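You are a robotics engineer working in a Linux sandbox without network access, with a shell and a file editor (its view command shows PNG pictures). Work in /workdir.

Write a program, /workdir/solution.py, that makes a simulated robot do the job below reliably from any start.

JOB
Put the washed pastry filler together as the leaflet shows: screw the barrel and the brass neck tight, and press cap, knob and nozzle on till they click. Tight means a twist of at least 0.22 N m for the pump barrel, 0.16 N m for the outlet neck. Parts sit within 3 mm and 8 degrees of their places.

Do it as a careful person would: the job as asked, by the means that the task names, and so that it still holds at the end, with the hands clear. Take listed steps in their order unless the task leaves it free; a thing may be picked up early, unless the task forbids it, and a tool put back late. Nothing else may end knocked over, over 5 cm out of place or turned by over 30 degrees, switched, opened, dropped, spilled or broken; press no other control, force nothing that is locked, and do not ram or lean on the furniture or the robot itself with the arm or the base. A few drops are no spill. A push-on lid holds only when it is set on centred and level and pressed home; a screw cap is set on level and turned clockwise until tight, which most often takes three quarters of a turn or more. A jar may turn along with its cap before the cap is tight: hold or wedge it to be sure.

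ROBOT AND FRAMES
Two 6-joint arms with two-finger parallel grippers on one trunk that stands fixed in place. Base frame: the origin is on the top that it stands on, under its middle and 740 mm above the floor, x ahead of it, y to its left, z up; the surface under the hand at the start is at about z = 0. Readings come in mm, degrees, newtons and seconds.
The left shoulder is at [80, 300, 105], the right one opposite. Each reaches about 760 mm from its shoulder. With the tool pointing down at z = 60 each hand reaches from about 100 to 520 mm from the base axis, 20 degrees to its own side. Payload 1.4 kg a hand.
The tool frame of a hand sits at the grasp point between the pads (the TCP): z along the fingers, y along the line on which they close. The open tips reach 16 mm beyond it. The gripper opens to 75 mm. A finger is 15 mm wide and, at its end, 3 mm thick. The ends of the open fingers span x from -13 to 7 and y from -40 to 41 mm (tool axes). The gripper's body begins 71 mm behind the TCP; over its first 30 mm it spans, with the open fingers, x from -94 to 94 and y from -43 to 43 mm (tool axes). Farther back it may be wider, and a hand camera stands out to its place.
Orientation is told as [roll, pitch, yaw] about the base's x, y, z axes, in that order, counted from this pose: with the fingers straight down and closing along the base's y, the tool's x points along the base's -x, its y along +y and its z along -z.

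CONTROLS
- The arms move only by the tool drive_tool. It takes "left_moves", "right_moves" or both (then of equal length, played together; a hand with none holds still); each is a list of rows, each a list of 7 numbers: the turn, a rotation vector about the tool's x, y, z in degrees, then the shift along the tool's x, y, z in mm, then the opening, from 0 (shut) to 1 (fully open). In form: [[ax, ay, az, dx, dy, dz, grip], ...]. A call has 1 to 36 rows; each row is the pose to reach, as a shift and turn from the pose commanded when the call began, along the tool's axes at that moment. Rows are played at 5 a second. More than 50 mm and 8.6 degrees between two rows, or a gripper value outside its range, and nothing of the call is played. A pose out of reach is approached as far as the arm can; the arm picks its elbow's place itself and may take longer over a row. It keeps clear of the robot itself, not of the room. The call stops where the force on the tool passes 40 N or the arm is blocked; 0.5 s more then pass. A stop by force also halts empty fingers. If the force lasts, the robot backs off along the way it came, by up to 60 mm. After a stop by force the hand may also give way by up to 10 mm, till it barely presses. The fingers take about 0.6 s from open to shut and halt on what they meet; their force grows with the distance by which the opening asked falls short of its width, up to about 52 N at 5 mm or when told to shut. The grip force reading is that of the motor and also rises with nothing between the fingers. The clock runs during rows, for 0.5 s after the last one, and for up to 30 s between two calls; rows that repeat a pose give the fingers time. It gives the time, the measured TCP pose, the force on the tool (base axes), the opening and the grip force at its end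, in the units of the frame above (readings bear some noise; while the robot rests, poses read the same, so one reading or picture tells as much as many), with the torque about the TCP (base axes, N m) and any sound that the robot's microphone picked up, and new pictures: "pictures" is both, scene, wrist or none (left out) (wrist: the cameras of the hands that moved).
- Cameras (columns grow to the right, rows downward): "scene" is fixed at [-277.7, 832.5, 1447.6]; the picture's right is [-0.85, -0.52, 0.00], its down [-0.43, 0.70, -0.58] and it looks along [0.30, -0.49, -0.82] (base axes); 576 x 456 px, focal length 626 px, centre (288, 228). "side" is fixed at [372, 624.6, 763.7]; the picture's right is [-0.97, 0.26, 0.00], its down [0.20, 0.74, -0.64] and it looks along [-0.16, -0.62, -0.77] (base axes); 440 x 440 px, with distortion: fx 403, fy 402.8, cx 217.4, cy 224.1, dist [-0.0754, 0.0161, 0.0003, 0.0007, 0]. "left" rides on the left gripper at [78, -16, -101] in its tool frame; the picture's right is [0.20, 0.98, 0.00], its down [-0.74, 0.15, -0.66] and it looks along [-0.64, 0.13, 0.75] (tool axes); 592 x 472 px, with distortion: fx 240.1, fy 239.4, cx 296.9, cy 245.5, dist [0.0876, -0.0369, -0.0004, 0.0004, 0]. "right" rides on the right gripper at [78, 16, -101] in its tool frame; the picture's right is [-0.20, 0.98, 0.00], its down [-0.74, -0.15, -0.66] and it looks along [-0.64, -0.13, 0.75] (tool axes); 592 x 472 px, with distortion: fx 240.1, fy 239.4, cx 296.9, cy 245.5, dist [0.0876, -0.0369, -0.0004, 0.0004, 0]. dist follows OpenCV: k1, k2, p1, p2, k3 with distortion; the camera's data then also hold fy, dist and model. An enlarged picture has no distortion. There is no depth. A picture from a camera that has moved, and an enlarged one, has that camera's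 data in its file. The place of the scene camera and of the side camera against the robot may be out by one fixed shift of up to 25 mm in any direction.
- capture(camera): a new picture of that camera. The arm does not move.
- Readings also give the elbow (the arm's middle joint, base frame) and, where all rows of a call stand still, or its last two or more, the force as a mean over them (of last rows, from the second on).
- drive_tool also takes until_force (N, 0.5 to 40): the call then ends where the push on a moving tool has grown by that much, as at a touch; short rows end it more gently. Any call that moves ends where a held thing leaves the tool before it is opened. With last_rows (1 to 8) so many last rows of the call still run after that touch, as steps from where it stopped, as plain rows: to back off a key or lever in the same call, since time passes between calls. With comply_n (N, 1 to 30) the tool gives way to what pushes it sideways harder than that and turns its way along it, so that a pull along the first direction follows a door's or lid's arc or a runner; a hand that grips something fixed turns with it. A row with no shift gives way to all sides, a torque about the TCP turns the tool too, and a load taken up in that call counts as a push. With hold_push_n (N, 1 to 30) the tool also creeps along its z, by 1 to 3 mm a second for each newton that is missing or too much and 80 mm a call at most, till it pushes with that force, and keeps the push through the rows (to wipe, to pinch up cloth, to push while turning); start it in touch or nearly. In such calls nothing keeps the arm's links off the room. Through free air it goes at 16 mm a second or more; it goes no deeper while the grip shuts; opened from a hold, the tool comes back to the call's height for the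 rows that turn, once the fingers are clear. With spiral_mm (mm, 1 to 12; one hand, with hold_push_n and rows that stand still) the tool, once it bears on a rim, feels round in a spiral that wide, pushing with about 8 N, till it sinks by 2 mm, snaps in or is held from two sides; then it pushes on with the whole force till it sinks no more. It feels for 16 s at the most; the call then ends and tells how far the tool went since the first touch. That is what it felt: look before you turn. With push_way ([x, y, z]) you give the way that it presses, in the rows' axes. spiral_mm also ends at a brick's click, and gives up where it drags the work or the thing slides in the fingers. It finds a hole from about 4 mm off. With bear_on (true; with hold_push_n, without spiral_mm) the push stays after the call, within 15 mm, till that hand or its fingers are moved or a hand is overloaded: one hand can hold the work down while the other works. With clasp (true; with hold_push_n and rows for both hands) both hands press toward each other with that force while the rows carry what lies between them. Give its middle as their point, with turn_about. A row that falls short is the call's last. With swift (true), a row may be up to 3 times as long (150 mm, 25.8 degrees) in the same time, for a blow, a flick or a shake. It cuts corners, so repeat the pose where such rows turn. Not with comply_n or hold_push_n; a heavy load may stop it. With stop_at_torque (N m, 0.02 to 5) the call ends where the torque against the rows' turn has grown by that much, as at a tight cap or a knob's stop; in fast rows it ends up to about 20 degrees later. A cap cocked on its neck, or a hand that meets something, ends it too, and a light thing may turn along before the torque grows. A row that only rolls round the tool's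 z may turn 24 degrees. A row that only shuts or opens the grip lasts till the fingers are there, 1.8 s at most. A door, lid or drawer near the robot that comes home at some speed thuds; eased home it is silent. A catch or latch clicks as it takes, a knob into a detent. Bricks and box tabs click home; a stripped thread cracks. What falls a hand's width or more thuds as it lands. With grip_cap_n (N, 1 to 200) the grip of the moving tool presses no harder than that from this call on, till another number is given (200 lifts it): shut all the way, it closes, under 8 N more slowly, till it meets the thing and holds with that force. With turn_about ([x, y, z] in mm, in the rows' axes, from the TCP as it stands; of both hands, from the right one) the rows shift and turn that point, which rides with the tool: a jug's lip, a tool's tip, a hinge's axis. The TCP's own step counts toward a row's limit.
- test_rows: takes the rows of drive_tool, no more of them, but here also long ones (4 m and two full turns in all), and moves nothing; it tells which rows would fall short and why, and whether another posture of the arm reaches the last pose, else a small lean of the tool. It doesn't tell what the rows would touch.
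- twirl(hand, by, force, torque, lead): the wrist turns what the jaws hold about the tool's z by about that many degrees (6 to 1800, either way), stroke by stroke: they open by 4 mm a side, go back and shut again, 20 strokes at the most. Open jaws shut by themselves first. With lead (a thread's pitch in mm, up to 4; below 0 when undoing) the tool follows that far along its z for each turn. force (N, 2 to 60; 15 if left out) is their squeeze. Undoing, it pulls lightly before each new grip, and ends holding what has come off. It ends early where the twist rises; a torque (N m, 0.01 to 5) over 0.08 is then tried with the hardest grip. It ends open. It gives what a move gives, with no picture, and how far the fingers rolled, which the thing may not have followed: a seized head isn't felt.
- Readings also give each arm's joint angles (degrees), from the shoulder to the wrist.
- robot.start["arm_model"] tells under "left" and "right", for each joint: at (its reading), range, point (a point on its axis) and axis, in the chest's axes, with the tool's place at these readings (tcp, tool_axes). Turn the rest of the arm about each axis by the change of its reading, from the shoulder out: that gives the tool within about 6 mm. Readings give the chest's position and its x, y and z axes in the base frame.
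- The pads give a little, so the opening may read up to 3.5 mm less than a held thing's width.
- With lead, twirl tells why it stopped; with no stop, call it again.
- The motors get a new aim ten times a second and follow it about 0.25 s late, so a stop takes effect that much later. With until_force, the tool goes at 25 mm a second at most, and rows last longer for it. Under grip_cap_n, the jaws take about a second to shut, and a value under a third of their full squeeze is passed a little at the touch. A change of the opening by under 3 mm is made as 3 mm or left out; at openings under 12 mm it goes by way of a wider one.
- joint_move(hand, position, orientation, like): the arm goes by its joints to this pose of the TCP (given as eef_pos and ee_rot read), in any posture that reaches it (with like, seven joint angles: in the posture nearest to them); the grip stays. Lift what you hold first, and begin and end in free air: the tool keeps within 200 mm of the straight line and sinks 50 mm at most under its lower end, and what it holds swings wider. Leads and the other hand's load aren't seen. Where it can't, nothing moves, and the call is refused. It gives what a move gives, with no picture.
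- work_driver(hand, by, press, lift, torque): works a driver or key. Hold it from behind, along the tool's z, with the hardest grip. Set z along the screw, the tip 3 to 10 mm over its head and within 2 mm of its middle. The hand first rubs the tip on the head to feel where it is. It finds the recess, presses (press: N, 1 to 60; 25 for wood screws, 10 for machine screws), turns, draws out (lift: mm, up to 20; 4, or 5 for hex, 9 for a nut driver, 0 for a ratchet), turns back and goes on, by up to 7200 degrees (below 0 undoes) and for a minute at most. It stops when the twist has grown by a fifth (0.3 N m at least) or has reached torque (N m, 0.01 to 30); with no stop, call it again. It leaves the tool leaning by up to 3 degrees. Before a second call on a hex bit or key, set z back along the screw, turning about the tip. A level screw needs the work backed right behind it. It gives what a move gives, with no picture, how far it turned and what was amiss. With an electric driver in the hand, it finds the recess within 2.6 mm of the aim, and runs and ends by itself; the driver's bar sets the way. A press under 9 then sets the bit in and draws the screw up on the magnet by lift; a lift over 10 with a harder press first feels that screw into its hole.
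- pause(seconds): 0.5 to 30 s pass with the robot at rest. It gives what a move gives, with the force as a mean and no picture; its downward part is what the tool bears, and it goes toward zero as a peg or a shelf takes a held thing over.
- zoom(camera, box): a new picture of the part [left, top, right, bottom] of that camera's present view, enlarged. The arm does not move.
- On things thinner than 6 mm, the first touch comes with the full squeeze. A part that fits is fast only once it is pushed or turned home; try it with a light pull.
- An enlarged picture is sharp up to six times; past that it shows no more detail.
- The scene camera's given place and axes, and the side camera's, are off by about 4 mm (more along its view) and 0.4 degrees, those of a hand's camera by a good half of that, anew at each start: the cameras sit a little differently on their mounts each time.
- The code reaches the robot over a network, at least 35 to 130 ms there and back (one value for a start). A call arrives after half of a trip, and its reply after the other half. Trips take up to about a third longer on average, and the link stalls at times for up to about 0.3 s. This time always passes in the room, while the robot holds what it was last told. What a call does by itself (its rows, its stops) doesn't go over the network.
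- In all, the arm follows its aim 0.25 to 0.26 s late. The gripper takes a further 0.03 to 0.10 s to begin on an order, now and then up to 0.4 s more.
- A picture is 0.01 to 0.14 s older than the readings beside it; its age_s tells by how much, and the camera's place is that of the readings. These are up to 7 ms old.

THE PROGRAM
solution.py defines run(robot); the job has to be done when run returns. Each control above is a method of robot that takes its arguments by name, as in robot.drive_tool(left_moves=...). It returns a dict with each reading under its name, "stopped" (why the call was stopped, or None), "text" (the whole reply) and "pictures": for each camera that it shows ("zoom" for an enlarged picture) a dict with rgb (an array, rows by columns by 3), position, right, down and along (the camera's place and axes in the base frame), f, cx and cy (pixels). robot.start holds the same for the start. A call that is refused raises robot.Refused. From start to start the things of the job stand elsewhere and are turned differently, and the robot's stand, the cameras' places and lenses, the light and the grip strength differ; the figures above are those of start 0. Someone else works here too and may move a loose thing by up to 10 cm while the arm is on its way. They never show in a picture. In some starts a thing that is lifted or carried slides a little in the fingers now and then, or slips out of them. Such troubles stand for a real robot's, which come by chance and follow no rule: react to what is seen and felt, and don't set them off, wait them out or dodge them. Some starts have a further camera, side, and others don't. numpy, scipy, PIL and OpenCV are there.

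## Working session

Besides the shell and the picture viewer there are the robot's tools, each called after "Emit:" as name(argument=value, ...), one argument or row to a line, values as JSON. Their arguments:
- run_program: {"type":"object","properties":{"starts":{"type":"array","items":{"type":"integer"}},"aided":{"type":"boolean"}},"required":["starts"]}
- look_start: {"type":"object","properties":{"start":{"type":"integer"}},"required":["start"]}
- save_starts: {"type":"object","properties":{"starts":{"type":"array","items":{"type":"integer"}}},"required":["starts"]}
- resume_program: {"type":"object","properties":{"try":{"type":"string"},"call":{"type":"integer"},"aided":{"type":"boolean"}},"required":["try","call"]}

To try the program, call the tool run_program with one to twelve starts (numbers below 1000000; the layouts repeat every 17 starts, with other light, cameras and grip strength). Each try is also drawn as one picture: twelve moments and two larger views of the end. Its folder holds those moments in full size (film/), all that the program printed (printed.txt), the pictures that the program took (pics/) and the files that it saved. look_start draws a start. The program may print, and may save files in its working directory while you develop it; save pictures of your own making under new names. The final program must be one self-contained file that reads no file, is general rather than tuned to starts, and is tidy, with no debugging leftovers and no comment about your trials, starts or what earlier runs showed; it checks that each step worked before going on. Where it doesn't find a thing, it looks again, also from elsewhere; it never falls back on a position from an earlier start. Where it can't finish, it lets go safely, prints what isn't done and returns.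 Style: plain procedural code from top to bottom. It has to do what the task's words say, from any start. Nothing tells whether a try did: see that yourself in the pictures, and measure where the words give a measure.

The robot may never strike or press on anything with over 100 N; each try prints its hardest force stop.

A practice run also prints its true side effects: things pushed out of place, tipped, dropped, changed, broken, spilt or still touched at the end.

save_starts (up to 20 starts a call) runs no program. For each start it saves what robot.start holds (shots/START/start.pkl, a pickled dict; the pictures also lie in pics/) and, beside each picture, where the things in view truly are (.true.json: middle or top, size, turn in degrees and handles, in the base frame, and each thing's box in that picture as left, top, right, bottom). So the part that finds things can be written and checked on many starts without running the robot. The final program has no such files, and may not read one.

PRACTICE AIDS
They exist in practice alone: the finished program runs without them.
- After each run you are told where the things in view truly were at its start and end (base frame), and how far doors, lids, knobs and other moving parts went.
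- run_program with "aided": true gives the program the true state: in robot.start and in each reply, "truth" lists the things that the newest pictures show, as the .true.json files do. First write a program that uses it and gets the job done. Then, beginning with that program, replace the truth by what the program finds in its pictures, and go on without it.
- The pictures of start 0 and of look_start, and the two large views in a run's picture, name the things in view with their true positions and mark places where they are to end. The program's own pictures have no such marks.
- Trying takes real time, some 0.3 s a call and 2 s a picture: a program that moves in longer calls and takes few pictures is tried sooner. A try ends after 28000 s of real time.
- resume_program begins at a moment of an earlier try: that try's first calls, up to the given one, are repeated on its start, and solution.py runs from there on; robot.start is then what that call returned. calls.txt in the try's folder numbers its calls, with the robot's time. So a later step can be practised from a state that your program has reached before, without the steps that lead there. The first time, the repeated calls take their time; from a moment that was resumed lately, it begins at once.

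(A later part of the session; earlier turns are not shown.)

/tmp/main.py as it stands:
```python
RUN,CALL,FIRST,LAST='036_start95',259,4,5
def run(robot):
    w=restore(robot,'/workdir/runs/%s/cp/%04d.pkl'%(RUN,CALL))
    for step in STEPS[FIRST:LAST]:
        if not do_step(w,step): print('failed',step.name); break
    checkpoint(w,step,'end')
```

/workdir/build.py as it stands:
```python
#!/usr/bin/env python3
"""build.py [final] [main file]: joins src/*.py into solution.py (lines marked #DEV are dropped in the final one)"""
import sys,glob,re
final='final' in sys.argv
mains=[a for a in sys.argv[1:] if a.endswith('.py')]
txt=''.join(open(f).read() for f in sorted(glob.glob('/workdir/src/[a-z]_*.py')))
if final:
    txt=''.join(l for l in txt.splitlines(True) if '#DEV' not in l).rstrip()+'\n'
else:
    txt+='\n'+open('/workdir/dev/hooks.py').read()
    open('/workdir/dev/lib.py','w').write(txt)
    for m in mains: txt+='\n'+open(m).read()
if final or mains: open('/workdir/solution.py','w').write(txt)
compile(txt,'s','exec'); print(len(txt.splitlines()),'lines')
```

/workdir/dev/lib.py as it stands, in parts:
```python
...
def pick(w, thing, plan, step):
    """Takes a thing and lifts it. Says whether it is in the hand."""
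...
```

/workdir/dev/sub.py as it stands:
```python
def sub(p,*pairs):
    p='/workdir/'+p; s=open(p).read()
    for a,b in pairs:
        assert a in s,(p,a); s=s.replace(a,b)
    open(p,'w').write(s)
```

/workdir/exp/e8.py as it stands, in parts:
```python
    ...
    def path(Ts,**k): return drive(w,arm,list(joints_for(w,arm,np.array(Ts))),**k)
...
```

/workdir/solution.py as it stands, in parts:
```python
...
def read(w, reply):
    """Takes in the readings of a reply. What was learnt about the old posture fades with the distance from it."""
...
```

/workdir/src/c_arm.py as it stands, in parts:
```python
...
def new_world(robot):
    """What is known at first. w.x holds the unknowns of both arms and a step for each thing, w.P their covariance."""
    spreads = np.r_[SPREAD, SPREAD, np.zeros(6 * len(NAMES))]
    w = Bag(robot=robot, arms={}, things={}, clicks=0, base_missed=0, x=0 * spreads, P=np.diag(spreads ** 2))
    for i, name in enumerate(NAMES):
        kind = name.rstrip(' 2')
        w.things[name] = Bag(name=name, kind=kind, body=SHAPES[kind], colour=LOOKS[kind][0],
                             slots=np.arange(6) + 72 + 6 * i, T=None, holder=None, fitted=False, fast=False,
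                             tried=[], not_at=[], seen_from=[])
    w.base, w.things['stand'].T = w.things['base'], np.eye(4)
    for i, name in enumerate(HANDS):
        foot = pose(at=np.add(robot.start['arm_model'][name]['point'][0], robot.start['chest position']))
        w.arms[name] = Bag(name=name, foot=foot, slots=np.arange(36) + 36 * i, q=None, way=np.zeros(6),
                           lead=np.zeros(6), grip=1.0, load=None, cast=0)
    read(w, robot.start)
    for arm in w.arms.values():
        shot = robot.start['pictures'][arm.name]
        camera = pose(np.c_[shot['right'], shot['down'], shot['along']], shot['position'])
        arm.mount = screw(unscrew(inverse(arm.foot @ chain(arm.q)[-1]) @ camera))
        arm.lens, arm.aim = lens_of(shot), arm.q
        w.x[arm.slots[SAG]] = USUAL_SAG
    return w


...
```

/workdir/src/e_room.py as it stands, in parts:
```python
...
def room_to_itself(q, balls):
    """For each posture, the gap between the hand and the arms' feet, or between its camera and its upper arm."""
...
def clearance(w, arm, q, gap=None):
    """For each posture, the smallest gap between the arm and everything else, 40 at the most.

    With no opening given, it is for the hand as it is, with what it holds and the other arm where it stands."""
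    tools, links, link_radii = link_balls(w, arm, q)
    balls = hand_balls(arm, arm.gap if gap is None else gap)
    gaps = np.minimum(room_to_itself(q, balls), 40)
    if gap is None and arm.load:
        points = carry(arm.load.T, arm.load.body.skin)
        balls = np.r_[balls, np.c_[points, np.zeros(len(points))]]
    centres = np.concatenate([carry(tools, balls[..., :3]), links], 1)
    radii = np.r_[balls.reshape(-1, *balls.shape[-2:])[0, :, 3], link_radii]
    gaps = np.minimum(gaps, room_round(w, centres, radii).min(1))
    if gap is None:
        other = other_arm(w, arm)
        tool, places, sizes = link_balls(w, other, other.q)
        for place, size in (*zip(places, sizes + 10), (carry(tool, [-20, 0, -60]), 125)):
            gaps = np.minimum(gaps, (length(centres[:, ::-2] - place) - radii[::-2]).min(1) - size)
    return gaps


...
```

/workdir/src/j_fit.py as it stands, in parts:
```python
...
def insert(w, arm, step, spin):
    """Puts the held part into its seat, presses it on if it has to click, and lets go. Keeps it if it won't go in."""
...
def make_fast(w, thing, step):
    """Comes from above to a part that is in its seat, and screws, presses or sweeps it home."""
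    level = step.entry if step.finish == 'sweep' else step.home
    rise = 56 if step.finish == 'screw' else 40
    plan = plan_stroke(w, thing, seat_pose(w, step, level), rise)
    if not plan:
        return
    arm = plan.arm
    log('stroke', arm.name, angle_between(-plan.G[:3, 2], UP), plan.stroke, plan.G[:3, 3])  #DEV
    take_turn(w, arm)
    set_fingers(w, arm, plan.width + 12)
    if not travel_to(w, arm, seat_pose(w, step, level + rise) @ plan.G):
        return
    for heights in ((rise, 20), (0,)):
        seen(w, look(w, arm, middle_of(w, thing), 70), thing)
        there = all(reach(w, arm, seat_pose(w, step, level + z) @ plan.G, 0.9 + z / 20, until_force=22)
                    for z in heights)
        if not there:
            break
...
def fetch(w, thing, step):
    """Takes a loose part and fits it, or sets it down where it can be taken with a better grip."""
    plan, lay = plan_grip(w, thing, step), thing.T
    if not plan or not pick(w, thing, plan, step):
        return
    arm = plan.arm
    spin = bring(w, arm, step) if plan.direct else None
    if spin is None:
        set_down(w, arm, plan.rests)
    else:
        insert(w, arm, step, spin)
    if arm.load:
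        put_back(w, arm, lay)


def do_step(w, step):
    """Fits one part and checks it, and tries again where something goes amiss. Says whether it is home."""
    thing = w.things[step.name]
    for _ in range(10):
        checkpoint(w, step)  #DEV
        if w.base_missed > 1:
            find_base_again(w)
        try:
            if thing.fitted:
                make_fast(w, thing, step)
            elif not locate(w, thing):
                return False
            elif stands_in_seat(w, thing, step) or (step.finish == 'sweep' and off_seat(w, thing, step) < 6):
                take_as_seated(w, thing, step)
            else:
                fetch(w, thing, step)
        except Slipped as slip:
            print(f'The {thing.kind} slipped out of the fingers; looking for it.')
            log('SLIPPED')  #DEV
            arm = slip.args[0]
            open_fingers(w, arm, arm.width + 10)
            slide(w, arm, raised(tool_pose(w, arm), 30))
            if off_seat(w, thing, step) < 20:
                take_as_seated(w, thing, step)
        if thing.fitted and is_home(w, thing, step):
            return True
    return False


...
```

```bash
cd /workdir && python3 - <<'E'
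import sys; sys.path.insert(0,'dev')
from sub import sub
sub('src/e_room.py',("gaps = np.minimum(room_to_itself(q, balls), 40)","gaps = np.minimum(room_to_itself(q, balls) + w.daring, 40)"))
sub('src/c_arm.py',("clicks=0, base_missed=0, x=0 * spreads, P=np.diag(spreads ** 2))","clicks=0, base_missed=0, daring=0,\n            x=0 * spreads, P=np.diag(spreads ** 2))"))
sub('src/j_fit.py',("""    if not plan or not pick(w, thing, plan, step):
        return
""","""    if not plan:
        # It may lie close to an arm's foot. The robot keeps clear of itself anyhow, so less room is left next time.
        w.daring = min(w.daring + 5, 15)
    if not plan or not pick(w, thing, plan, step):
        return
"""),("""    thing = w.things[step.name]
    for _ in range(10):""","""    thing, w.daring = w.things[step.name], 0
    for _ in range(10):"""))
E
cat dev/res.sh; grep -n "def restore" -A25 dev/hooks.py; dev/res.sh 042_start134 727 10 12; ls exp
```

```text
#!/bin/bash
# res.sh RUN CALL FIRST LAST [main]
cd /workdir; (echo "RUN,CALL,FIRST,LAST='$1',$2,$3,$4"; cat ${5:-exp/r.py}) > /tmp/main.py; python3 build.py /tmp/main.py
78:def restore(robot,path):
79-    x,P,things,arms,TR=pickle.load(open(path,'rb'))[:5]; TRUE.update(TR if isinstance(TR,dict) else {})
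80-    w=Bag(base_missed=0,clicks=0,robot=robot and Spy(robot),arms=arms,things={},x=x,P=P); DEV.n=int(os.path.basename(path)[:-4])
81-    for i,name in enumerate(NAMES):
82-        kind=name.rstrip(' 2'); v=things[name]
83-        w.things[name]=Bag(name=name,kind=kind,body=SHAPES[kind],colour=LOOKS[kind][0],slots=np.arange(6)+72+6*i,T=v['T'],holder=arms.get(v['holder']),fitted=v['fitted'],fast=v.get('fast',False),tried=[],not_at=[],seen_from=[])
84-    for a in arms.values(): a.load=w.things.get(a.load); a.lead=getattr(a,'lead',a.aim-a.q)
85-    w.base=w.things['base']; return w
2450 lines
again.py
e1.py
e10.py
e11.py
e2.py
e3.py
e4.py
e5.py
e6.py
e7.py
e8.py
e9.py
leaf.py
none.py
r.py
r2.py
r3.py
r4.py
tape.py
```

```bash
cd /workdir && sed -i 's/w=Bag(base_missed=0,clicks=0/w=Bag(daring=0,base_missed=0,clicks=0/' dev/hooks.py && dev/res.sh 042_start134 727 10 12 && cat exp/r.py && ls runs | tail -3
```

```text
2450 lines
def run(robot):
    w=restore(robot,'/workdir/runs/%s/cp/%04d.pkl'%(RUN,CALL))
    for step in STEPS[FIRST:LAST]:
        if not do_step(w,step): print('failed',step.name); break
    checkpoint(w,step,'end')
042_start133
042_start134
042_start135
```

Emit:
resume_program(
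  try="042_start134",
  call=727,
  aided=true,
)

```text
start 134: the program ran to its end; ended at 1507 s after 86 calls; force stops 0; side effects: none; picture: runs/043_start134/film.png
truly, at the start (base frame, mm): valve ball middle [253.0, 195.0, 27.0], turned -89.0 degrees; valve ball middle [252.0, 245.0, 27.0], turned -89.0 degrees; valve cage middle [309.0, 418.0, 23.0], turned -26.0 degrees; hopper middle [422.0, 198.0, 56.0], turned -98.0 degrees; hopper cover middle [324.0, 311.0, 27.0], turned -89.0 degrees; gasket middle [313.0, 206.0, 23.0], turned -89.0 degrees; piston middle [432.0, -313.0, 70.0], turned 162.0 degrees; drip collar middle [154.0, -360.0, 7.0], turned 13.0 degrees; pump barrel middle [441.0, -178.0, 31.0], turned -150.0 degrees; barrel cap middle [161.0, -255.0, 8.0], turned -100.0 degrees; plunger knob middle [352.0, -321.0, 25.0], turned 74.0 degrees; outlet neck middle [260.0, -211.0, 27.0], turned 92.0 degrees; nozzle middle [319.0, -133.0, 16.0], turned 87.0 degrees; hopper board middle [337.0, 267.0, 12.0], turned -89.0 degrees; pump board middle [340.0, -255.0, 11.0], turned -90.0 degrees; pastry filler base middle [345.0, 15.0, 25.0], turned -90.0 degrees
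truly, at the end (base frame, mm): valve ball middle [345.0, 93.0, 27.0], turned -163.0 degrees; valve ball middle [345.0, -69.0, 27.0], turned -144.0 degrees; valve cage middle [345.0, 93.0, 44.0], turned -40.0 degrees; hopper middle [345.0, 93.0, 83.0], turned -115.0 degrees; hopper cover middle [324.0, 311.0, 27.0], turned -89.0 degrees; gasket middle [345.0, 2.0, 37.0], turned -155.0 degrees; piston middle [344.0, 3.0, 96.0], turned -159.0 degrees; drip collar middle [345.0, -70.0, 79.0], turned -62.0 degrees; pump barrel middle [345.0, 3.0, 76.0], turned -154.0 degrees; barrel cap middle [345.0, 3.0, 112.0], turned -146.0 degrees; plunger knob middle [344.0, 3.0, 154.0], turned 116.0 degrees; outlet neck middle [345.0, -69.0, 62.0], turned -49.0 degrees; nozzle middle [345.0, -69.0, 100.0], turned -141.0 degrees; pastry filler base middle [345.0, 15.0, 25.0], turned -90.0 degrees; hopper board middle [337.0, 267.0, 12.0], turned -89.0 degrees; filler leaflet middle [605.0, 32.0, 133.0], turned -88.0 degrees
```

```bash
cd /workdir && grep -v "^   reach" runs/043_start134/log.txt | head -60; grep -i "short\|itself" runs/043_start134/calls.txt | head
```

```text
[727|1442] == CP 727 collar 
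[731|1450]   base? 0.36
[731|1451] inspect collar [134.7 -270.8 7.2] [ 1.7 -0.6  0.3] tilt 0/0
[731|1452] plan collar none
[731|1452] == CP 731 collar 
[735|1462] inspect collar [134.7 -270.7 7.1] [0.9 0.7 0.1] tilt 0/0
[735|1463] plan collar none
[735|1463] == CP 735 collar 
[739|1470]   base? 0.41
[739|1471] inspect collar [135.9 -269.9 6.9] [ 1.6 -0.5  0.3] tilt 0/0
[739|1472] plan collar none
[739|1472] == CP 739 collar 
[743|1481] inspect collar [134.7 -270.6 7.2] [1.1 0.8 0.1] tilt 0/0
[743|1482] plan collar right lean 20 G [2.8 0.0 17.7] first 19.41 last 7.13 onward 7.13 0
[746|1486]   see collar (0.83 1 0.67 [-0.7 -1.4 0.2 -0.1 -0.4 -0.0]) 0 [1.  0.1 0.2] tilt 0/0
[747|1487]    reach [0.15 -0.27 -0.11]
[748|1488]    reach [-1.4 -0.1 0.0]
[749|1489]   see collar (0.85 1 0.40 [-0.17 0.33 0.13 0.02 0.28 -0.01]) 0 [0.9 0.2 0.2] tilt 0/0
[750|1491]    reach [-0.21 0.30 -0.51]
[751|1491]    reach [-0.2 0.3 3.2]
[752|1492]    reach [0.3 0.4 1.9]
[753|1493]    reach [-0.7 0.3 1.2]
[753|1493]   close collar [1.0 0.2 -0.9 -0.1 0.0 -0.2]
[754|1495]   gap 52.30 54
[756|1498]   see collar (0.78 1 0.09 [0.31 0.27 0.39 -0.07 -0.09 -0.01]) 1 [0.5 0.5 0.6] tilt 1/1
[758|1506]    reach [-1.4 -0.1 -0.2]
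[759|1507]   see collar (0.77 1 0.03 [0.04 0.04 -0.08 0.10 -0.10 -0.00]) 3 [0.5 0.7 1.7] tilt 0/0
[759|1507]   over seat [1.8 -0.7 0.7 -0.0 -0.5 0.2]
[760|1508]    reach [-0.88 -0.16 -0.47]
[761|1510]    reach [-0.4 0.5 -2.8]
[762|1511]    reach [-0.14 0.61 -0.60]
[763|1512]   see collar (0.77 1 0.02 [0.01 -0.01 -0.06 0.05 -0.05 -0.00]) 4 [0.3 0.5 1.4] tilt 0/1
[763|1512]   over seat [-0.44 -0.33 -0.67 0.01 0.19 -0.17]
[764|1513]    reach [0.3 0.4 1.2]
[765|1514]    reach [0.55 0.34 0.91]
[766|1515]    reach [0.10 -0.41 -0.22]
[766|1515] == CP 766 collar held 315
[768|1518]   see collar (0.75 1 0.03 [0.02 0.03 -0.03 -0.01 -0.11 0.00]) 4 [-0.2  0.4  1.5] tilt 0/0
[768|1518]   depth 7.51 [0.30 0.20 0.90] [-0.02 0.03 -0.02 0.09 -0.05 -0.06]
[769|1523]   down 74.23 [-1.4 -0.2 1.5]
[773|1528]   see collar (0.84 0.98 0.38 [0.13 0.01 0.05 -0.23 -0.33 -0.00]) 4 [-0.  -0.1  1. ] tilt 1/0
[773|1528]   true 73.49 [345 -70  79] yaw -62 tilt 0 (72.00 85.00)
[773|1528] == CP 773 hopper 
[778|1539] inspect hopper [416.1 200.9 56.5] [-0.6  0.1 -0.4] tilt 0/0
[778|1539] plan hopper left lean -30 G [-2.4 36.2 79.1] first 8.16 last 4.69 onward 4.69 0
[781|1546]   see hopper (0.65 1 0.14 [-0.50 -0.40 0.03 0.00 0.33 -0.01]) 1 [-0.2 -0.1  0.1] tilt 0/0
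[782|1547]    reach [2.7 -0.1 2.4]
[783|1548]    reach [1.1 0.6 0.2]
[784|1549]    reach [-1.5 0.9 1.3]
[785|1549]    reach [-0.12 0.55 -0.41]
[786|1550]   see hopper (0.56 1 1.18 [0.37 0.02 -0.36 0.03 0.06 0.01]) 1 [-0.2  0.  -0.1] tilt 0/0
[787|1552]    reach [-0.60 0.47 -0.70]
[788|1552]    reach [0.1 0.3 -3.4]
[789|1553]    reach [0.5 -0.4 -2.4]
[790|1554]    reach [3.9 -1.0 3.1]
[791|1555]    reach [0.32 -0.02 -0.53]
[791|1555]   close hopper [-0.00 0.07 0.62 0.02 -0.10 0.13]
[792|1557]   gap 4.00 3.30
[794|1561]   slid? [0.56 0.42 0.29 0.10 0.11 0.18 0.14 0.14 0.19]
[794|1561]   see hopper (0.56 1 4.31 [0.2 -3.2 1.9 -3.1 0.4 -0.0]) 2 [ 0.   0.3 -1.6] tilt 3/3
```

```bash
cd /workdir && awk 'length>120 && !/#DEV/ {print FILENAME": "FNR}' src/*.py; python3 build.py final && python3 -m pyflakes solution.py 2>/dev/null; python3 -c "import ast;ast.parse(open('solution.py').read())"; grep -n "DEV\|log(\|checkpoint\|open(" solution.py; wc solution.py; cp solution.py /tmp/final3.py; rm -rf src_bak12; cp -r src src_bak12; cat src/a_head.py
```

```text
2307 lines
582:# The middle and the spread of log(red / green) and log(blue / green), and the range of the brightness.
604:    levels = np.log(rgb + 0.02)
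931:        total += ok.all() * np.log((np.median(rough[7:]) + 0.5) / (np.median(rough[:7]) + 0.5))
  2307  15493 110535 solution.py
"""Assembles the pastry filler with two arms, guided by the hand cameras.

The program knows the shapes of the parts and lays their edges on those in the pictures. From these fits a Kalman
filter keeps track of where the things are, and of how far the soft arms are from where they are read. In the
leaflet's order each part is taken, set down for a better grip if need be, put into its seat, made fast and checked.

Lengths are in mm, angles in degrees, and poses (T, G) are 4 x 4 matrices; q holds the six joint angles of an arm and
w all that is known. The z axis of a part runs from the end that goes in first to the end that is on top once fitted.
"""
from contextlib import suppress
from itertools import islice, product, takewhile
from types import SimpleNamespace as Bag

import cv2
import numpy as np
from scipy.sparse.csgraph import dijkstra
from scipy.spatial import ConvexHull
from scipy.spatial.transform import Rotation

HANDS = ('left', 'right')
UP = np.array([0.0, 0.0, 1.0])


# ---------------------------------------------------------------- poses

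def pose(rot=np.eye(3), at=(0, 0, 0)):
    rot, at = np.asarray(rot, float), np.asarray(at, float)
    out = np.zeros(np.broadcast_shapes(rot.shape[:-2], at.shape[:-1]) + (4, 4))
    out[..., :3, :3], out[..., :3, 3], out[..., 3, 3] = rot, at, 1
    return out


def shift(x, y, z):
    return pose(at=np.stack(np.broadcast_arrays(x, y, z), -1))


def turn(axis, angle):
    """A turn about the x, y or z axis (0, 1, 2)."""
    angle = np.radians(angle)
    i, j = (axis + 1) % 3, (axis + 2) % 3
    out = np.zeros(np.shape(angle) + (4, 4)) + np.eye(4)
    out[..., i, i] = out[..., j, j] = np.cos(angle)
    out[..., j, i], out[..., i, j] = np.sin(angle), -np.sin(angle)
    return out


def inverse(T):
    rot = np.swapaxes(T[..., :3, :3], -1, -2)
    return pose(rot, -(rot @ T[..., :3, 3:])[..., 0])


def carry(T, points):
    """Points that are given in the frame T, told in the frame in which T is given."""
    origin = T[:3, 3] if T.ndim == 2 else T[..., None, :3, 3]
    return np.asarray(points, float) @ np.swapaxes(T[..., :3, :3], -1, -2) + origin


def screw(step):
    """The pose for a step: a shift and a rotation vector."""
    return pose(cv2.Rodrigues(np.radians(np.array(step[3:], float)))[0], step[:3])


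def unscrew(T):
    return np.r_[T[:3, 3], Rotation.from_matrix(T[:3, :3]).as_rotvec(degrees=True)]


def adjoint(T):
    """Carries a small step from the frame T to the frame in which T is given."""
    rot = T[:3, :3]
    return np.block([[rot, np.cross(T[:3, 3], rot.T).T * np.pi / 180], [0 * rot, rot]])


def flat(T):
    """The pose laid flat on the table."""
    return shift(T[0, 3], T[1, 3], 0) @ turn(2, np.degrees(np.arctan2(T[1, 0], T[0, 0])))


def length(v):
    return np.sqrt((np.asarray(v) ** 2).sum(-1))


def unit(v):
    return v / (length(v)[..., None] + 1e-12)


def angle_between(a, b):
    return np.degrees(np.arccos(np.clip((unit(a) * unit(b)).sum(-1), -1, 1)))


def grid_round(xy, level, cell, count):
    """A level grid of points, so many cells to each side of xy."""
    steps = np.arange(-count, count + 1) * cell
    return np.stack(np.broadcast_arrays(xy[0] + steps[:, None], xy[1] + steps, level), -1)
```

Emit:
run_program(
  starts=[136,137,138,139,140,141,142,143,144,145,146,147],
  aided=false,
)

```text
start 136: the program ran to its end; ended at 1422 s after 804 calls; force stops 0; side effects: none; picture: runs/044_start136/film.png
truly, at the start (base frame, mm): valve ball middle [255.0, 234.0, 27.0], turned -92.0 degrees; valve ball middle [257.0, 284.0, 27.0], turned -92.0 degrees; valve cage middle [185.0, 364.0, 23.0], turned -89.0 degrees; hopper middle [394.0, 216.0, 56.0], turned -1.0 degrees; hopper cover middle [406.0, 347.0, 27.0], turned -149.0 degrees; gasket middle [316.0, 242.0, 23.0], turned -92.0 degrees; piston middle [379.0, -319.0, 70.0], turned 170.0 degrees; drip collar middle [173.0, -266.0, 7.0], turned -135.0 degrees; pump barrel middle [479.0, -165.0, 20.0], turned 5.0 degrees; barrel cap middle [255.0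, -250.0, 20.0], turned 90.0 degrees; plunger knob middle [358.0, -120.0, 17.0], turned 75.0 degrees; outlet neck middle [226.0, -130.0, 16.0], turned 156.0 degrees; nozzle middle [303.0, -182.0, 21.0], turned 136.0 degrees; hopper board middle [343.0, 301.0, 12.0], turned -92.0 degrees; pump board middle [340.0, -255.0, 11.0], turned -90.0 degrees; pastry filler base middle [345.0, 15.0, 25.0], turned -90.0 degrees
truly, at the end (base frame, mm): valve ball middle [345.0, 93.0, 27.0], turned 125.0 degrees; valve ball middle [345.0, -69.0, 27.0], turned -169.0 degrees; valve cage middle [345.0, 93.0, 44.0], turned 144.0 degrees; hopper middle [345.0, 93.0, 83.0], turned -20.0 degrees; hopper cover middle [344.0, 93.0, 135.0], turned 173.0 degrees; gasket middle [345.0, 3.0, 37.0], turned -139.0 degrees; piston middle [345.0, 3.0, 96.0], turned -144.0 degrees; drip collar middle [345.0, -69.0, 79.0], turned -179.0 degrees; pump barrel middle [345.0, 3.0, 76.0], turned -79.0 degrees; barrel cap middle [345.0, 3.0, 112.0], turned -170.0 degrees; plunger knob middle [345.0, 3.0, 154.0], turned 92.0 degrees; outlet neck middle [345.0, -69.0, 62.0], turned -46.0 degrees; nozzle middle [345.0, -70.0, 100.0], turned 174.0 degrees; hopper board middle [343.0, 301.0, 12.0], turned -92.0 degrees; pump board middle [340.0, -255.0, 11.0], turned -90.0 degrees
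The pastry filler is assembled.

start 137: the program ran to its end; ended at 1243 s after 699 calls; force stops 0; side effects: none; picture: runs/044_start137/film.png
truly, at the start (base frame, mm): valve ball middle [268.0, 396.0, 27.0], turned -83.0 degrees; valve ball middle [262.0, 446.0, 27.0], turned -83.0 degrees; valve cage middle [314.0, 524.0, 35.0], turned -98.0 degrees; hopper middle [417.0, 450.0, 56.0], turned -83.0 degrees; hopper cover middle [419.0, 563.0, 27.0], turned 132.0 degrees; gasket middle [326.0, 413.0, 23.0], turned -83.0 degrees; piston middle [387.0, -120.0, 70.0], turned -32.0 degrees; drip collar middle [224.0, -101.0, 19.0], turned -13.0 degrees; pump barrel middle [379.0, 74.0, 20.0], turned 90.0 degrees; barrel cap middle [187.0, -180.0, 8.0], turned 83.0 degrees; plunger knob middle [224.0, -25.0, 25.0], turned -18.0 degrees; outlet neck middle [326.0, 47.0, 27.0], turned -4.0 degrees; nozzle middle [375.0, -67.0, 21.0], turned -21.0 degrees; hopper board middle [344.0, 476.0, 12.0], turned -83.0 degrees; pump board middle [340.0, -55.0, 11.0], turned -90.0 degrees; pastry filler base middle [345.0, 215.0, 25.0], turned -90.0 degrees
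truly, at the end (base frame, mm): valve ball middle [345.0, 293.0, 27.0], turned -97.0 degrees; valve ball middle [345.0, 131.0, 27.0], turned -158.0 degrees; valve cage middle [344.0, 293.0, 44.0], turned 179.0 degrees; hopper middle [344.0, 293.0, 83.0], turned -109.0 degrees; hopper cover middle [345.0, 293.0, 135.0], turned 90.0 degrees; gasket middle [344.0, 203.0, 36.0], turned 149.0 degrees; piston middle [345.0, 203.0, 96.0], turned -7.0 degrees; drip collar middle [344.0, 131.0, 79.0], turned -13.0 degrees; pump barrel middle [345.0, 203.0, 76.0], turned 75.0 degrees; barrel cap middle [345.0, 203.0, 112.0], turned 151.0 degrees; plunger knob middle [345.0, 203.0, 154.0], turned 17.0 degrees; outlet neck middle [345.0, 131.0, 62.0], turned -119.0 degrees; nozzle middle [345.0, 131.0, 100.0], turned 150.0 degrees; hopper board middle [344.0, 476.0, 12.0], turned -83.0 degrees; pastry filler base middle [345.0, 215.0, 25.0], turned -90.0 degrees
The pastry filler is assembled.

start 138: the program ran to its end; ended at 2806 s after 1598 calls; force stops 0; side effects: none; picture: runs/044_start138/film.png
truly, at the start (base frame, mm): valve ball middle [263.0, 108.0, 27.0], turned -91.0 degrees; valve ball middle [264.0, 158.0, 27.0], turned -91.0 degrees; valve cage middle [151.0, 272.0, 10.0], turned 98.0 degrees; hopper middle [444.0, 200.0, 56.0], turned 71.0 degrees; hopper cover middle [338.0, 222.0, 27.0], turned -91.0 degrees; gasket middle [323.0, 117.0, 23.0], turned -91.0 degrees; piston middle [401.0, -179.0, 19.0], turned 179.0 degrees; drip collar middle [132.0, -458.0, 7.0], turned 159.0 degrees; pump barrel middle [456.0, -307.0, 32.0], turned 148.0 degrees; barrel cap middle [187.0, -353.0, 8.0], turned -173.0 degrees; plunger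 knob middle [370.0, -315.0, 25.0], turned -156.0 degrees; outlet neck middle [236.0, -214.0, 15.0], turned 94.0 degrees; nozzle middle [446.0, -407.0, 21.0], turned -48.0 degrees; pump board middle [340.0, -355.0, 11.0], turned -90.0 degrees; hopper board middle [349.0, 177.0, 12.0], turned -91.0 degrees; pastry filler base middle [345.0, -85.0, 25.0], turned -90.0 degrees
truly, at the end (base frame, mm): valve ball middle [345.0, -169.0, 27.0], turned -112.0 degrees; valve ball middle [345.0, -7.0, 27.0], turned -100.0 degrees; valve cage middle [346.0, -8.0, 44.0], turned 11.0 degrees; hopper middle [345.0, -7.0, 83.0], turned 27.0 degrees; hopper cover middle [345.0, -6.0, 135.0], turned -127.0 degrees; gasket middle [344.0, -98.0, 36.0], turned 73.0 degrees; piston middle [345.0, -97.0, 96.0], turned 81.0 degrees; drip collar middle [345.0, -170.0, 79.0], turned 81.0 degrees; pump barrel middle [345.0, -97.0, 76.0], turned -145.0 degrees; barrel cap middle [345.0, -97.0, 112.0], turned -174.0 degrees; plunger knob middle [345.0, -97.0, 154.0], turned -123.0 degrees; outlet neck middle [345.0, -169.0, 62.0], turned 7.0 degrees; nozzle middle [344.0, -169.0, 100.0], turned -74.0 degrees; pump board middle [340.0, -355.0, 11.0], turned -90.0 degrees
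The pastry filler is assembled.

start 139: the program ran to its end; ended at 1236 s after 703 calls; force stops 0; side effects: none; picture: runs/044_start139/film.png
truly, at the start (base frame, mm): valve ball middle [265.0, 204.0, 27.0], turned -91.0 degrees; valve ball middle [266.0, 254.0, 27.0], turned -91.0 degrees; valve cage middle [313.0, 277.0, 35.0], turned 78.0 degrees; hopper middle [412.0, 204.0, 56.0], turned -117.0 degrees; hopper cover middle [411.0, 354.0, 27.0], turned 151.0 degrees; gasket middle [325.0, 213.0, 23.0], turned -91.0 degrees; piston middle [457.0, -182.0, 70.0], turned 178.0 degrees; drip collar middle [250.0, -373.0, 15.0], turned -76.0 degrees; pump barrel middle [387.0, -151.0, 32.0], turned 109.0 degrees; barrel cap middle [213.0, -281.0, 17.0], turned 16.0 degrees; plunger knob middle [411.0, -329.0, 25.0], turned -33.0 degrees; outlet neck middle [213.0, -123.0, 16.0], turned -20.0 degrees; nozzle middle [440.0, -235.0, 23.0], turned -104.0 degrees; hopper board middle [351.0, 273.0, 12.0], turned -91.0 degrees; pump board middle [340.0, -255.0, 11.0], turned -90.0 degrees; pastry filler base middle [345.0, 15.0, 25.0], turned -90.0 degrees
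truly, at the end (base frame, mm): valve ball middle [345.0, -69.0, 27.0], turned -129.0 degrees; valve ball middle [345.0, 93.0, 27.0], turned -163.0 degrees; valve cage middle [344.0, 93.0, 44.0], turned 146.0 degrees; hopper middle [345.0, 93.0, 83.0], turned -148.0 degrees; hopper cover middle [344.0, 94.0, 135.0], turned 112.0 degrees; gasket middle [345.0, 2.0, 36.0], turned -121.0 degrees; piston middle [345.0, 3.0, 96.0], turned -154.0 degrees; drip collar middle [345.0, -69.0, 79.0], turned 102.0 degrees; pump barrel middle [345.0, 3.0, 76.0], turned 133.0 degrees; barrel cap middle [345.0, 3.0, 112.0], turned -57.0 degrees; plunger knob middle [345.0, 3.0, 154.0], turned 58.0 degrees; outlet neck middle [345.0, -69.0, 62.0], turned -138.0 degrees; nozzle middle [345.0, -70.0, 100.0], turned -114.0 degrees; hopper board middle [351.0, 273.0, 12.0], turned -91.0 degrees; pump board middle [340.0, -255.0, 11.0], turned -90.0 degrees
The pastry filler is assembled.

start 140: the program ran to its end; ended at 1316 s after 745 calls; force stops 0; side effects: none; picture: runs/044_start140/film.png
truly, at the start (base frame, mm): valve ball middle [253.0, 219.0, 27.0], turned -88.0 degrees; valve ball middle [251.0, 269.0, 27.0], turned -88.0 degrees; valve cage middle [168.0, 253.0, 10.0], turned 91.0 degrees; hopper middle [407.0, 259.0, 56.0], turned -88.0 degrees; hopper cover middle [322.0, 336.0, 27.0], turned -88.0 degrees; gasket middle [312.0, 231.0, 23.0], turned -88.0 degrees; piston middle [323.0, -322.0, 70.0], turned -96.0 degrees; drip collar middle [254.0, -373.0, 15.0], turned 99.0 degrees; pump barrel middle [407.0, -245.0, 31.0], turned 66.0 degrees; barrel cap middle [255.0, -250.0, 20.0], turned 90.0 degrees; plunger knob middle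 [370.0, -335.0, 25.0], turned 91.0 degrees; outlet neck middle [448.0, -103.0, 15.0], turned 97.0 degrees; nozzle middle [286.0, -126.0, 9.0], turned 81.0 degrees; hopper board middle [335.0, 292.0, 12.0], turned -88.0 degrees; pump board middle [340.0, -255.0, 11.0], turned -90.0 degrees; pastry filler base middle [345.0, 15.0, 25.0], turned -90.0 degrees
truly, at the end (base frame, mm): valve ball middle [345.0, 93.0, 27.0], turned -95.0 degrees; valve ball middle [345.0, -69.0, 27.0], turned -123.0 degrees; valve cage middle [345.0, 93.0, 44.0], turned -158.0 degrees; hopper middle [345.0, 93.0, 83.0], turned -121.0 degrees; hopper cover middle [345.0, 94.0, 135.0], turned -129.0 degrees; gasket middle [344.0, 2.0, 37.0], turned -76.0 degrees; piston middle [345.0, 3.0, 96.0], turned 7.0 degrees; drip collar middle [345.0, -69.0, 79.0], turned -88.0 degrees; pump barrel middle [345.0, 3.0, 76.0], turned 164.0 degrees; barrel cap middle [345.0, 3.0, 112.0], turned 152.0 degrees; plunger knob middle [345.0, 3.0, 154.0], turned 140.0 degrees; outlet neck middle [345.0, -69.0, 62.0], turned -5.0 degrees; nozzle middle [345.0, -69.0, 100.0], turned -47.0 degrees; hopper board middle [335.0, 292.0, 12.0], turned -88.0 degrees; pump board middle [340.0, -255.0, 11.0], turned -90.0 degrees
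The pastry filler is assembled.

start 141: the program ran to its end; ended at 1256 s after 720 calls; force stops 0; side effects: none; picture: runs/044_start141/film.png
truly, at the start (base frame, mm): valve ball middle [274.0, 389.0, 27.0], turned -80.0 degrees; valve ball middle [265.0, 438.0, 27.0], turned -80.0 degrees; valve cage middle [177.0, 496.0, 23.0], turned 87.0 degrees; hopper middle [427.0, 407.0, 56.0], turned -167.0 degrees; hopper cover middle [383.0, 554.0, 27.0], turned 165.0 degrees; gasket middle [332.0, 409.0, 23.0], turned -80.0 degrees; piston middle [444.0, -67.0, 70.0], turned -133.0 degrees; drip collar middle [135.0, -84.0, 7.0], turned -1.0 degrees; pump barrel middle [410.0, -5.0, 50.0], turned 90.0 degrees; barrel cap middle [181.0, -166.0, 8.0], turned -179.0 degrees; plunger knob middle [403.0, -132.0, 25.0], turned 66.0 degrees; outlet neck middle [441.0, 71.0, 16.0], turned -155.0 degrees; nozzle middle [333.0, -94.0, 22.0], turned -51.0 degrees; pastry filler base middle [345.0, 215.0, 25.0], turned -90.0 degrees; filler leaflet middle [600.0, 207.0, 133.0], turned -90.0 degrees; hopper board middle [345.0, 473.0, 12.0], turned -80.0 degrees
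truly, at the end (base frame, mm): valve ball middle [345.0, 293.0, 27.0], turned -103.0 degrees; valve ball middle [344.0, 131.0, 27.0], turned -17.0 degrees; valve cage middle [345.0, 293.0, 44.0], turned 0.0 degrees; hopper middle [345.0, 293.0, 83.0], turned -178.0 degrees; hopper cover middle [344.0, 293.0, 135.0], turned 131.0 degrees; gasket middle [343.0, 203.0, 36.0], turned 171.0 degrees; piston middle [345.0, 203.0, 96.0], turned -113.0 degrees; drip collar middle [344.0, 131.0, 79.0], turned 24.0 degrees; pump barrel middle [345.0, 203.0, 76.0], turned 99.0 degrees; barrel cap middle [345.0, 203.0, 112.0], turned -111.0 degrees; plunger knob middle [345.0, 203.0, 154.0], turned 96.0 degrees; outlet neck middle [344.0, 131.0, 62.0], turned -179.0 degrees; nozzle middle [344.0, 131.0, 100.0], turned -34.0 degrees; hopper board middle [345.0, 473.0, 12.0], turned -80.0 degrees; pastry filler base middle [345.0, 215.0, 25.0], turned -90.0 degrees
The pastry filler is assembled.

start 142: the program ran to its end; ended at 1286 s after 783 calls; force stops 0; side effects: none; picture: runs/044_start142/film.png
truly, at the start (base frame, mm): valve ball middle [247.0, 125.0, 27.0], turned -95.0 degrees; valve ball middle [251.0, 174.0, 27.0], turned -95.0 degrees; valve cage middle [223.0, 286.0, 35.0], turned 155.0 degrees; hopper middle [446.0, 189.0, 56.0], turned 82.0 degrees; hopper cover middle [329.0, 233.0, 27.0], turned -95.0 degrees; gasket middle [308.0, 130.0, 23.0], turned -95.0 degrees; piston middle [332.0, -422.0, 70.0], turned 150.0 degrees; drip collar middle [200.0, -446.0, 13.0], turned -41.0 degrees; pump barrel middle [410.0, -305.0, 50.0], turned 90.0 degrees; barrel cap middle [181.0, -359.0, 8.0], turned 159.0 degrees; plunger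 knob middle [159.0, -259.0, 13.0], turned -168.0 degrees; outlet neck middle [453.0, -383.0, 27.0], turned 152.0 degrees; nozzle middle [275.0, -288.0, 21.0], turned 172.0 degrees; hopper board middle [338.0, 187.0, 12.0], turned -95.0 degrees; pump board middle [340.0, -355.0, 11.0], turned -90.0 degrees; pastry filler base middle [345.0, -85.0, 25.0], turned -90.0 degrees
truly, at the end (base frame, mm): valve ball middle [344.0, -169.0, 27.0], turned -133.0 degrees; valve ball middle [345.0, -7.0, 27.0], turned -121.0 degrees; valve cage middle [344.0, -7.0, 44.0], turned 21.0 degrees; hopper middle [345.0, -7.0, 83.0], turned 53.0 degrees; hopper cover middle [345.0, -6.0, 135.0], turned -129.0 degrees; gasket middle [344.0, -98.0, 36.0], turned -123.0 degrees; piston middle [345.0, -98.0, 96.0], turned -154.0 degrees; drip collar middle [344.0, -169.0, 79.0], turned -138.0 degrees; pump barrel middle [345.0, -97.0, 76.0], turned 106.0 degrees; barrel cap middle [345.0, -97.0, 112.0], turned 44.0 degrees; plunger knob middle [345.0, -98.0, 154.0], turned 88.0 degrees; outlet neck middle [344.0, -169.0, 62.0], turned -82.0 degrees; nozzle middle [344.0, -169.0, 100.0], turned -74.0 degrees; pump board middle [340.0, -355.0, 11.0], turned -90.0 degrees; hopper board middle [338.0, 187.0, 12.0], turned -95.0 degrees
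The pastry filler is assembled.

start 143: the program ran to its end; ended at 1248 s after 679 calls; force stops 0; side effects: none; picture: runs/044_start143/film.png
truly, at the start (base frame, mm): valve ball middle [247.0, 277.0, 27.0], turned -102.0 degrees; valve ball middle [257.0, 326.0, 27.0], turned -102.0 degrees; valve cage middle [236.0, 390.0, 35.0], turned 177.0 degrees; hopper middle [425.0, 250.0, 56.0], turned -167.0 degrees; hopper cover middle [342.0, 374.0, 27.0], turned -102.0 degrees; gasket middle [307.0, 274.0, 23.0], turned -102.0 degrees; piston middle [349.0, -261.0, 70.0], turned -40.0 degrees; drip collar middle [186.0, -321.0, 7.0], turned 26.0 degrees; pump barrel middle [457.0, -252.0, 32.0], turned 60.0 degrees; barrel cap middle [163.0, -227.0, 8.0], turned -103.0 degrees; plunger knob middle [239.0, -117.0, 25.0], turned -79.0 degrees; outlet neck middle [385.0, -182.0, 28.0], turned 88.0 degrees; nozzle middle [403.0, -112.0, 22.0], turned 165.0 degrees; hopper board middle [344.0, 327.0, 12.0], turned -102.0 degrees; pump board middle [350.0, -201.0, 11.0], turned -91.0 degrees; pastry filler base middle [345.0, 65.0, 25.0], turned -90.0 degrees
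truly, at the end (base frame, mm): valve ball middle [345.0, -19.0, 27.0], turned 111.0 degrees; valve ball middle [345.0, 143.0, 27.0], turned -68.0 degrees; valve cage middle [345.0, 142.0, 44.0], turned 156.0 degrees; hopper middle [345.0, 143.0, 83.0], turned 177.0 degrees; hopper cover middle [345.0, 144.0, 135.0], turned -142.0 degrees; gasket middle [344.0, 53.0, 37.0], turned -110.0 degrees; piston middle [345.0, 53.0, 96.0], turned 1.0 degrees; drip collar middle [344.0, -19.0, 79.0], turned 13.0 degrees; pump barrel middle [345.0, 53.0, 76.0], turned -174.0 degrees; barrel cap middle [345.0, 53.0, 112.0], turned 61.0 degrees; plunger knob middle [345.0, 53.0, 154.0], turned -56.0 degrees; outlet neck middle [345.0, -19.0, 62.0], turned 133.0 degrees; nozzle middle [344.0, -19.0, 100.0], turned -175.0 degrees; hopper board middle [344.0, 327.0, 12.0], turned -102.0 degrees; pump board middle [349.0, -202.0, 11.0], turned -91.0 degrees
The pastry filler is assembled.

start 144: the program ran to its end; ended at 1349 s after 778 calls; force stops 0; side effects: none; picture: runs/044_start144/film.png
truly, at the start (base frame, mm): valve ball middle [243.0, 219.0, 27.0], turned -98.0 degrees; valve ball middle [250.0, 269.0, 27.0], turned -98.0 degrees; valve cage middle [159.0, 245.0, 23.0], turned 59.0 degrees; hopper middle [437.0, 306.0, 56.0], turned -114.0 degrees; hopper cover middle [331.0, 323.0, 27.0], turned -98.0 degrees; gasket middle [304.0, 221.0, 23.0], turned -98.0 degrees; piston middle [381.0, -308.0, 70.0], turned -46.0 degrees; drip collar middle [220.0, -363.0, 15.0], turned 140.0 degrees; pump barrel middle [435.0, -158.0, 31.0], turned -135.0 degrees; barrel cap middle [255.0, -250.0, 20.0], turned 90.0 degrees; plunger knob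 middle [160.0, -187.0, 13.0], turned 14.0 degrees; outlet neck middle [302.0, -182.0, 28.0], turned 8.0 degrees; nozzle middle [343.0, -140.0, 10.0], turned -23.0 degrees; hopper board middle [337.0, 277.0, 12.0], turned -98.0 degrees; pump board middle [340.0, -255.0, 11.0], turned -90.0 degrees; pastry filler base middle [345.0, 15.0, 25.0], turned -90.0 degrees
truly, at the end (base frame, mm): valve ball middle [345.0, -69.0, 27.0], turned -110.0 degrees; hopper middle [345.0, 93.0, 83.0], turned -152.0 degrees; hopper cover middle [345.0, 94.0, 135.0], turned -138.0 degrees; gasket middle [344.0, 3.0, 36.0], turned -125.0 degrees; piston middle [345.0, 4.0, 96.0], turned 11.0 degrees; drip collar middle [344.0, -68.0, 79.0], turned 11.0 degrees; pump barrel middle [345.0, 3.0, 76.0], turned -152.0 degrees; barrel cap middle [345.0, 3.0, 112.0], turned -73.0 degrees; plunger knob middle [345.0, 4.0, 154.0], turned -116.0 degrees; outlet neck middle [345.0, -69.0, 62.0], turned 8.0 degrees; nozzle middle [345.0, -69.0, 100.0], turned -141.0 degrees; pump board middle [340.0, -256.0, 11.0], turned -90.0 degrees; hopper board middle [337.0, 277.0, 12.0], turned -98.0 degrees
The pastry filler is assembled.

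start 145: the program ran to its end; ended at 1213 s after 707 calls; force stops 0; side effects: none; picture: runs/044_start145/film.png
truly, at the start (base frame, mm): valve ball middle [255.0, 160.0, 27.0], turned -90.0 degrees; valve ball middle [255.0, 210.0, 27.0], turned -90.0 degrees; valve cage middle [194.0, 250.0, 23.0], turned 111.0 degrees; hopper middle [410.0, 195.0, 56.0], turned -90.0 degrees; hopper cover middle [437.0, 306.0, 27.0], turned -111.0 degrees; gasket middle [315.0, 170.0, 23.0], turned -90.0 degrees; piston middle [478.0, -110.0, 10.0], turned 172.0 degrees; drip collar middle [262.0, -413.0, 18.0], turned -180.0 degrees; pump barrel middle [450.0, -317.0, 32.0], turned 165.0 degrees; barrel cap middle [236.0, -343.0, 20.0], turned 0.0 degrees; plunger knob middle [359.0, -383.0, 25.0], turned 136.0 degrees; outlet neck middle [423.0, -383.0, 27.0], turned -73.0 degrees; nozzle middle [256.0, -216.0, 21.0], turned 74.0 degrees; pump board middle [340.0, -305.0, 11.0], turned -90.0 degrees; hopper board middle [340.0, 230.0, 12.0], turned -90.0 degrees; pastry filler base middle [345.0, -35.0, 25.0], turned -90.0 degrees
truly, at the end (base frame, mm): valve ball middle [345.0, -119.0, 27.0], turned -135.0 degrees; valve ball middle [345.0, 43.0, 27.0], turned -119.0 degrees; valve cage middle [344.0, 43.0, 44.0], turned 21.0 degrees; hopper middle [345.0, 43.0, 83.0], turned -120.0 degrees; hopper cover middle [345.0, 42.0, 135.0], turned -149.0 degrees; gasket middle [346.0, -47.0, 36.0], turned -76.0 degrees; piston middle [344.0, -47.0, 96.0], turned 11.0 degrees; drip collar middle [345.0, -119.0, 79.0], turned -32.0 degrees; pump barrel middle [345.0, -47.0, 76.0], turned -163.0 degrees; barrel cap middle [345.0, -47.0,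 112.0], turned 60.0 degrees; plunger knob middle [344.0, -47.0, 154.0], turned -170.0 degrees; outlet neck middle [345.0, -119.0, 62.0], turned -104.0 degrees; nozzle middle [344.0, -120.0, 100.0], turned -107.0 degrees; pump board middle [340.0, -305.0, 11.0], turned -90.0 degrees; hopper board middle [340.0, 230.0, 12.0], turned -90.0 degrees
The pastry filler is assembled.

start 146: the program ran to its end; ended at 2003 s after 1064 calls; force stops 0; side effects: none; picture: runs/044_start146/film.png
truly, at the start (base frame, mm): valve ball middle [268.0, 306.0, 27.0], turned -89.0 degrees; valve ball middle [268.0, 356.0, 27.0], turned -89.0 degrees; valve cage middle [203.0, 499.0, 10.0], turned -117.0 degrees; hopper middle [423.0, 342.0, 56.0], turned -89.0 degrees; hopper cover middle [429.0, 445.0, 27.0], turned 20.0 degrees; gasket middle [328.0, 317.0, 23.0], turned -89.0 degrees; piston middle [299.0, -118.0, 70.0], turned 55.0 degrees; drip collar middle [289.0, -244.0, 19.0], turned -96.0 degrees; pump barrel middle [410.0, -105.0, 50.0], turned 90.0 degrees; barrel cap middle [163.0, -166.0, 8.0], turned -100.0 degrees; plunger knob middle [259.0, -54.0, 25.0], turned -105.0 degrees; outlet neck middle [353.0, -164.0, 28.0], turned 125.0 degrees; nozzle middle [439.0, -30.0, 9.0], turned 97.0 degrees; hopper board middle [353.0, 377.0, 12.0], turned -89.0 degrees; pump board middle [340.0, -155.0, 11.0], turned -90.0 degrees; pastry filler base middle [345.0, 115.0, 25.0], turned -90.0 degrees
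truly, at the end (base frame, mm): valve ball middle [345.0, 31.0, 27.0], turned -129.0 degrees; valve ball middle [345.0, 193.0, 27.0], turned -153.0 degrees; valve cage middle [345.0, 193.0, 44.0], turned -83.0 degrees; hopper middle [345.0, 193.0, 83.0], turned -115.0 degrees; hopper cover middle [345.0, 193.0, 135.0], turned -16.0 degrees; gasket middle [344.0, 102.0, 36.0], turned -48.0 degrees; piston middle [345.0, 103.0, 96.0], turned 82.0 degrees; drip collar middle [345.0, 31.0, 79.0], turned -105.0 degrees; pump barrel middle [345.0, 103.0, 76.0], turned 102.0 degrees; barrel cap middle [345.0, 103.0, 112.0], turned -78.0 degrees; plunger knob middle [345.0, 103.0, 154.0], turned -74.0 degrees; outlet neck middle [345.0, 31.0, 62.0], turned -63.0 degrees; nozzle middle [345.0, 31.0, 100.0], turned 109.0 degrees; hopper board middle [353.0, 377.0, 12.0], turned -89.0 degrees
The pastry filler is assembled.

start 147: the program ran to its end; ended at 1457 s after 800 calls; force stops 0; side effects: none; picture: runs/044_start147/film.png
truly, at the start (base frame, mm): valve ball middle [255.0, 210.0, 27.0], turned -90.0 degrees; valve ball middle [255.0, 260.0, 27.0], turned -90.0 degrees; valve cage middle [289.0, 443.0, 10.0], turned -14.0 degrees; hopper middle [410.0, 245.0, 56.0], turned -90.0 degrees; hopper cover middle [391.0, 363.0, 27.0], turned -81.0 degrees; gasket middle [315.0, 220.0, 23.0], turned -90.0 degrees; piston middle [400.0, -334.0, 70.0], turned 127.0 degrees; drip collar middle [162.0, -356.0, 7.0], turned -130.0 degrees; pump barrel middle [333.0, -312.0, 32.0], turned -116.0 degrees; barrel cap middle [255.0, -250.0, 20.0], turned 90.0 degrees; plunger knob middle [354.0, -170.0, 25.0], turned -135.0 degrees; outlet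 neck middle [223.0, -128.0, 16.0], turned 157.0 degrees; nozzle middle [454.0, -256.0, 21.0], turned 60.0 degrees; hopper board middle [340.0, 280.0, 12.0], turned -90.0 degrees; pump board middle [340.0, -255.0, 11.0], turned -90.0 degrees; pastry filler base middle [345.0, 15.0, 25.0], turned -90.0 degrees
truly, at the end (base frame, mm): valve ball middle [345.0, -69.0, 27.0], turned -103.0 degrees; valve ball middle [345.0, 93.0, 27.0], turned -115.0 degrees; valve cage middle [345.0, 93.0, 44.0], turned -124.0 degrees; hopper middle [344.0, 93.0, 83.0], turned -118.0 degrees; hopper cover middle [344.0, 93.0, 135.0], turned -133.0 degrees; gasket middle [344.0, 3.0, 37.0], turned 36.0 degrees; piston middle [345.0, 3.0, 96.0], turned 175.0 degrees; drip collar middle [344.0, -70.0, 79.0], turned -160.0 degrees; pump barrel middle [345.0, 3.0, 76.0], turned -120.0 degrees; barrel cap middle [345.0, 3.0, 112.0], turned 135.0 degrees; plunger knob middle [345.0, 3.0, 154.0], turned -109.0 degrees; outlet neck middle [345.0, -69.0, 62.0], turned -119.0 degrees; nozzle middle [344.0, -69.0, 100.0], turned 173.0 degrees; hopper board middle [340.0, 280.0, 12.0], turned -90.0 degrees; pump board middle [340.0, -255.0, 11.0], turned -90.0 degrees
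The pastry filler is assembled.
```

```bash
cd /workdir && cat dev/audit.py && python3 dev/audit.py 044; ls runs/044_start144 runs/044_start144/film; for s in runs/044_*; do echo $s $(cat $s/printed.txt | head -5); done
```

```text
"""audit.py PREFIX: twists at 'tight', sounds, last true tilts of a batch"""
import sys,glob,re,pickle,collections
for d in sorted(glob.glob('/workdir/runs/%s*'%sys.argv[1])):
    L=open(d+'/log.txt').read().splitlines()
    tw=[re.findall(r'\[([^\]]*)\]',l)[2].split()[2] for l in L if re.search(r'turn \w+ True',l)]
    heard=collections.Counter(l.split('HEARD')[1].strip()[:30] for l in L if 'HEARD' in l)
    TR=pickle.load(open(sorted(glob.glob(d+'/st/*.pkl'),key=lambda f:int(f.split('/')[-1][:-4]))[-1],'rb'))[-1]
    odd={k:v['tilt'] for k,v in TR.items() if v['tilt']>2 and 'ball' not in k}
    ev=collections.Counter(w for l in L for w in ('SLIPPED','LOOSE','WEDGED','EXCEPTION','no route','search','base again','SLID','set down','STOP drive_tool stopped in row') if w in l and 'torque grew' not in l)
    print(d.split('/')[-1],tw,dict(heard),odd,dict(ev))
runs/044_start144:
calls.txt
film
film.png
pics
printed.txt
solution.py

runs/044_start144/film:
00_0s.png
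01_39s.png
02_88s.png
03_128s.png
04_206s.png
05_290s.png
06_470s.png
07_651s.png
08_805s.png
09_944s.png
10_1165s.png
11_1349s.png
runs/044_start136 The pastry filler is assembled.
runs/044_start137 The pastry filler is assembled.
runs/044_start138 The pastry filler is assembled.
runs/044_start139 The pastry filler is assembled.
runs/044_start140 The pastry filler is assembled.
runs/044_start141 The pastry filler is assembled.
runs/044_start142 The pastry filler is assembled.
runs/044_start143 The pastry filler is assembled.
runs/044_start144 The pastry filler is assembled.
runs/044_start145 The pastry filler is assembled.
runs/044_start146 The pastry filler is assembled.
runs/044_start147 The pastry filler is assembled.Traceback (most recent call last):
  File "/workdir/dev/audit.py", line 4, in <module>
    L=open(d+'/log.txt').read().splitlines()
      ~~~~^^^^^^^^^^^^^^
FileNotFoundError: [Errno 2] No such file or directory: '/workdir/runs/044_start136/log.txt'
```

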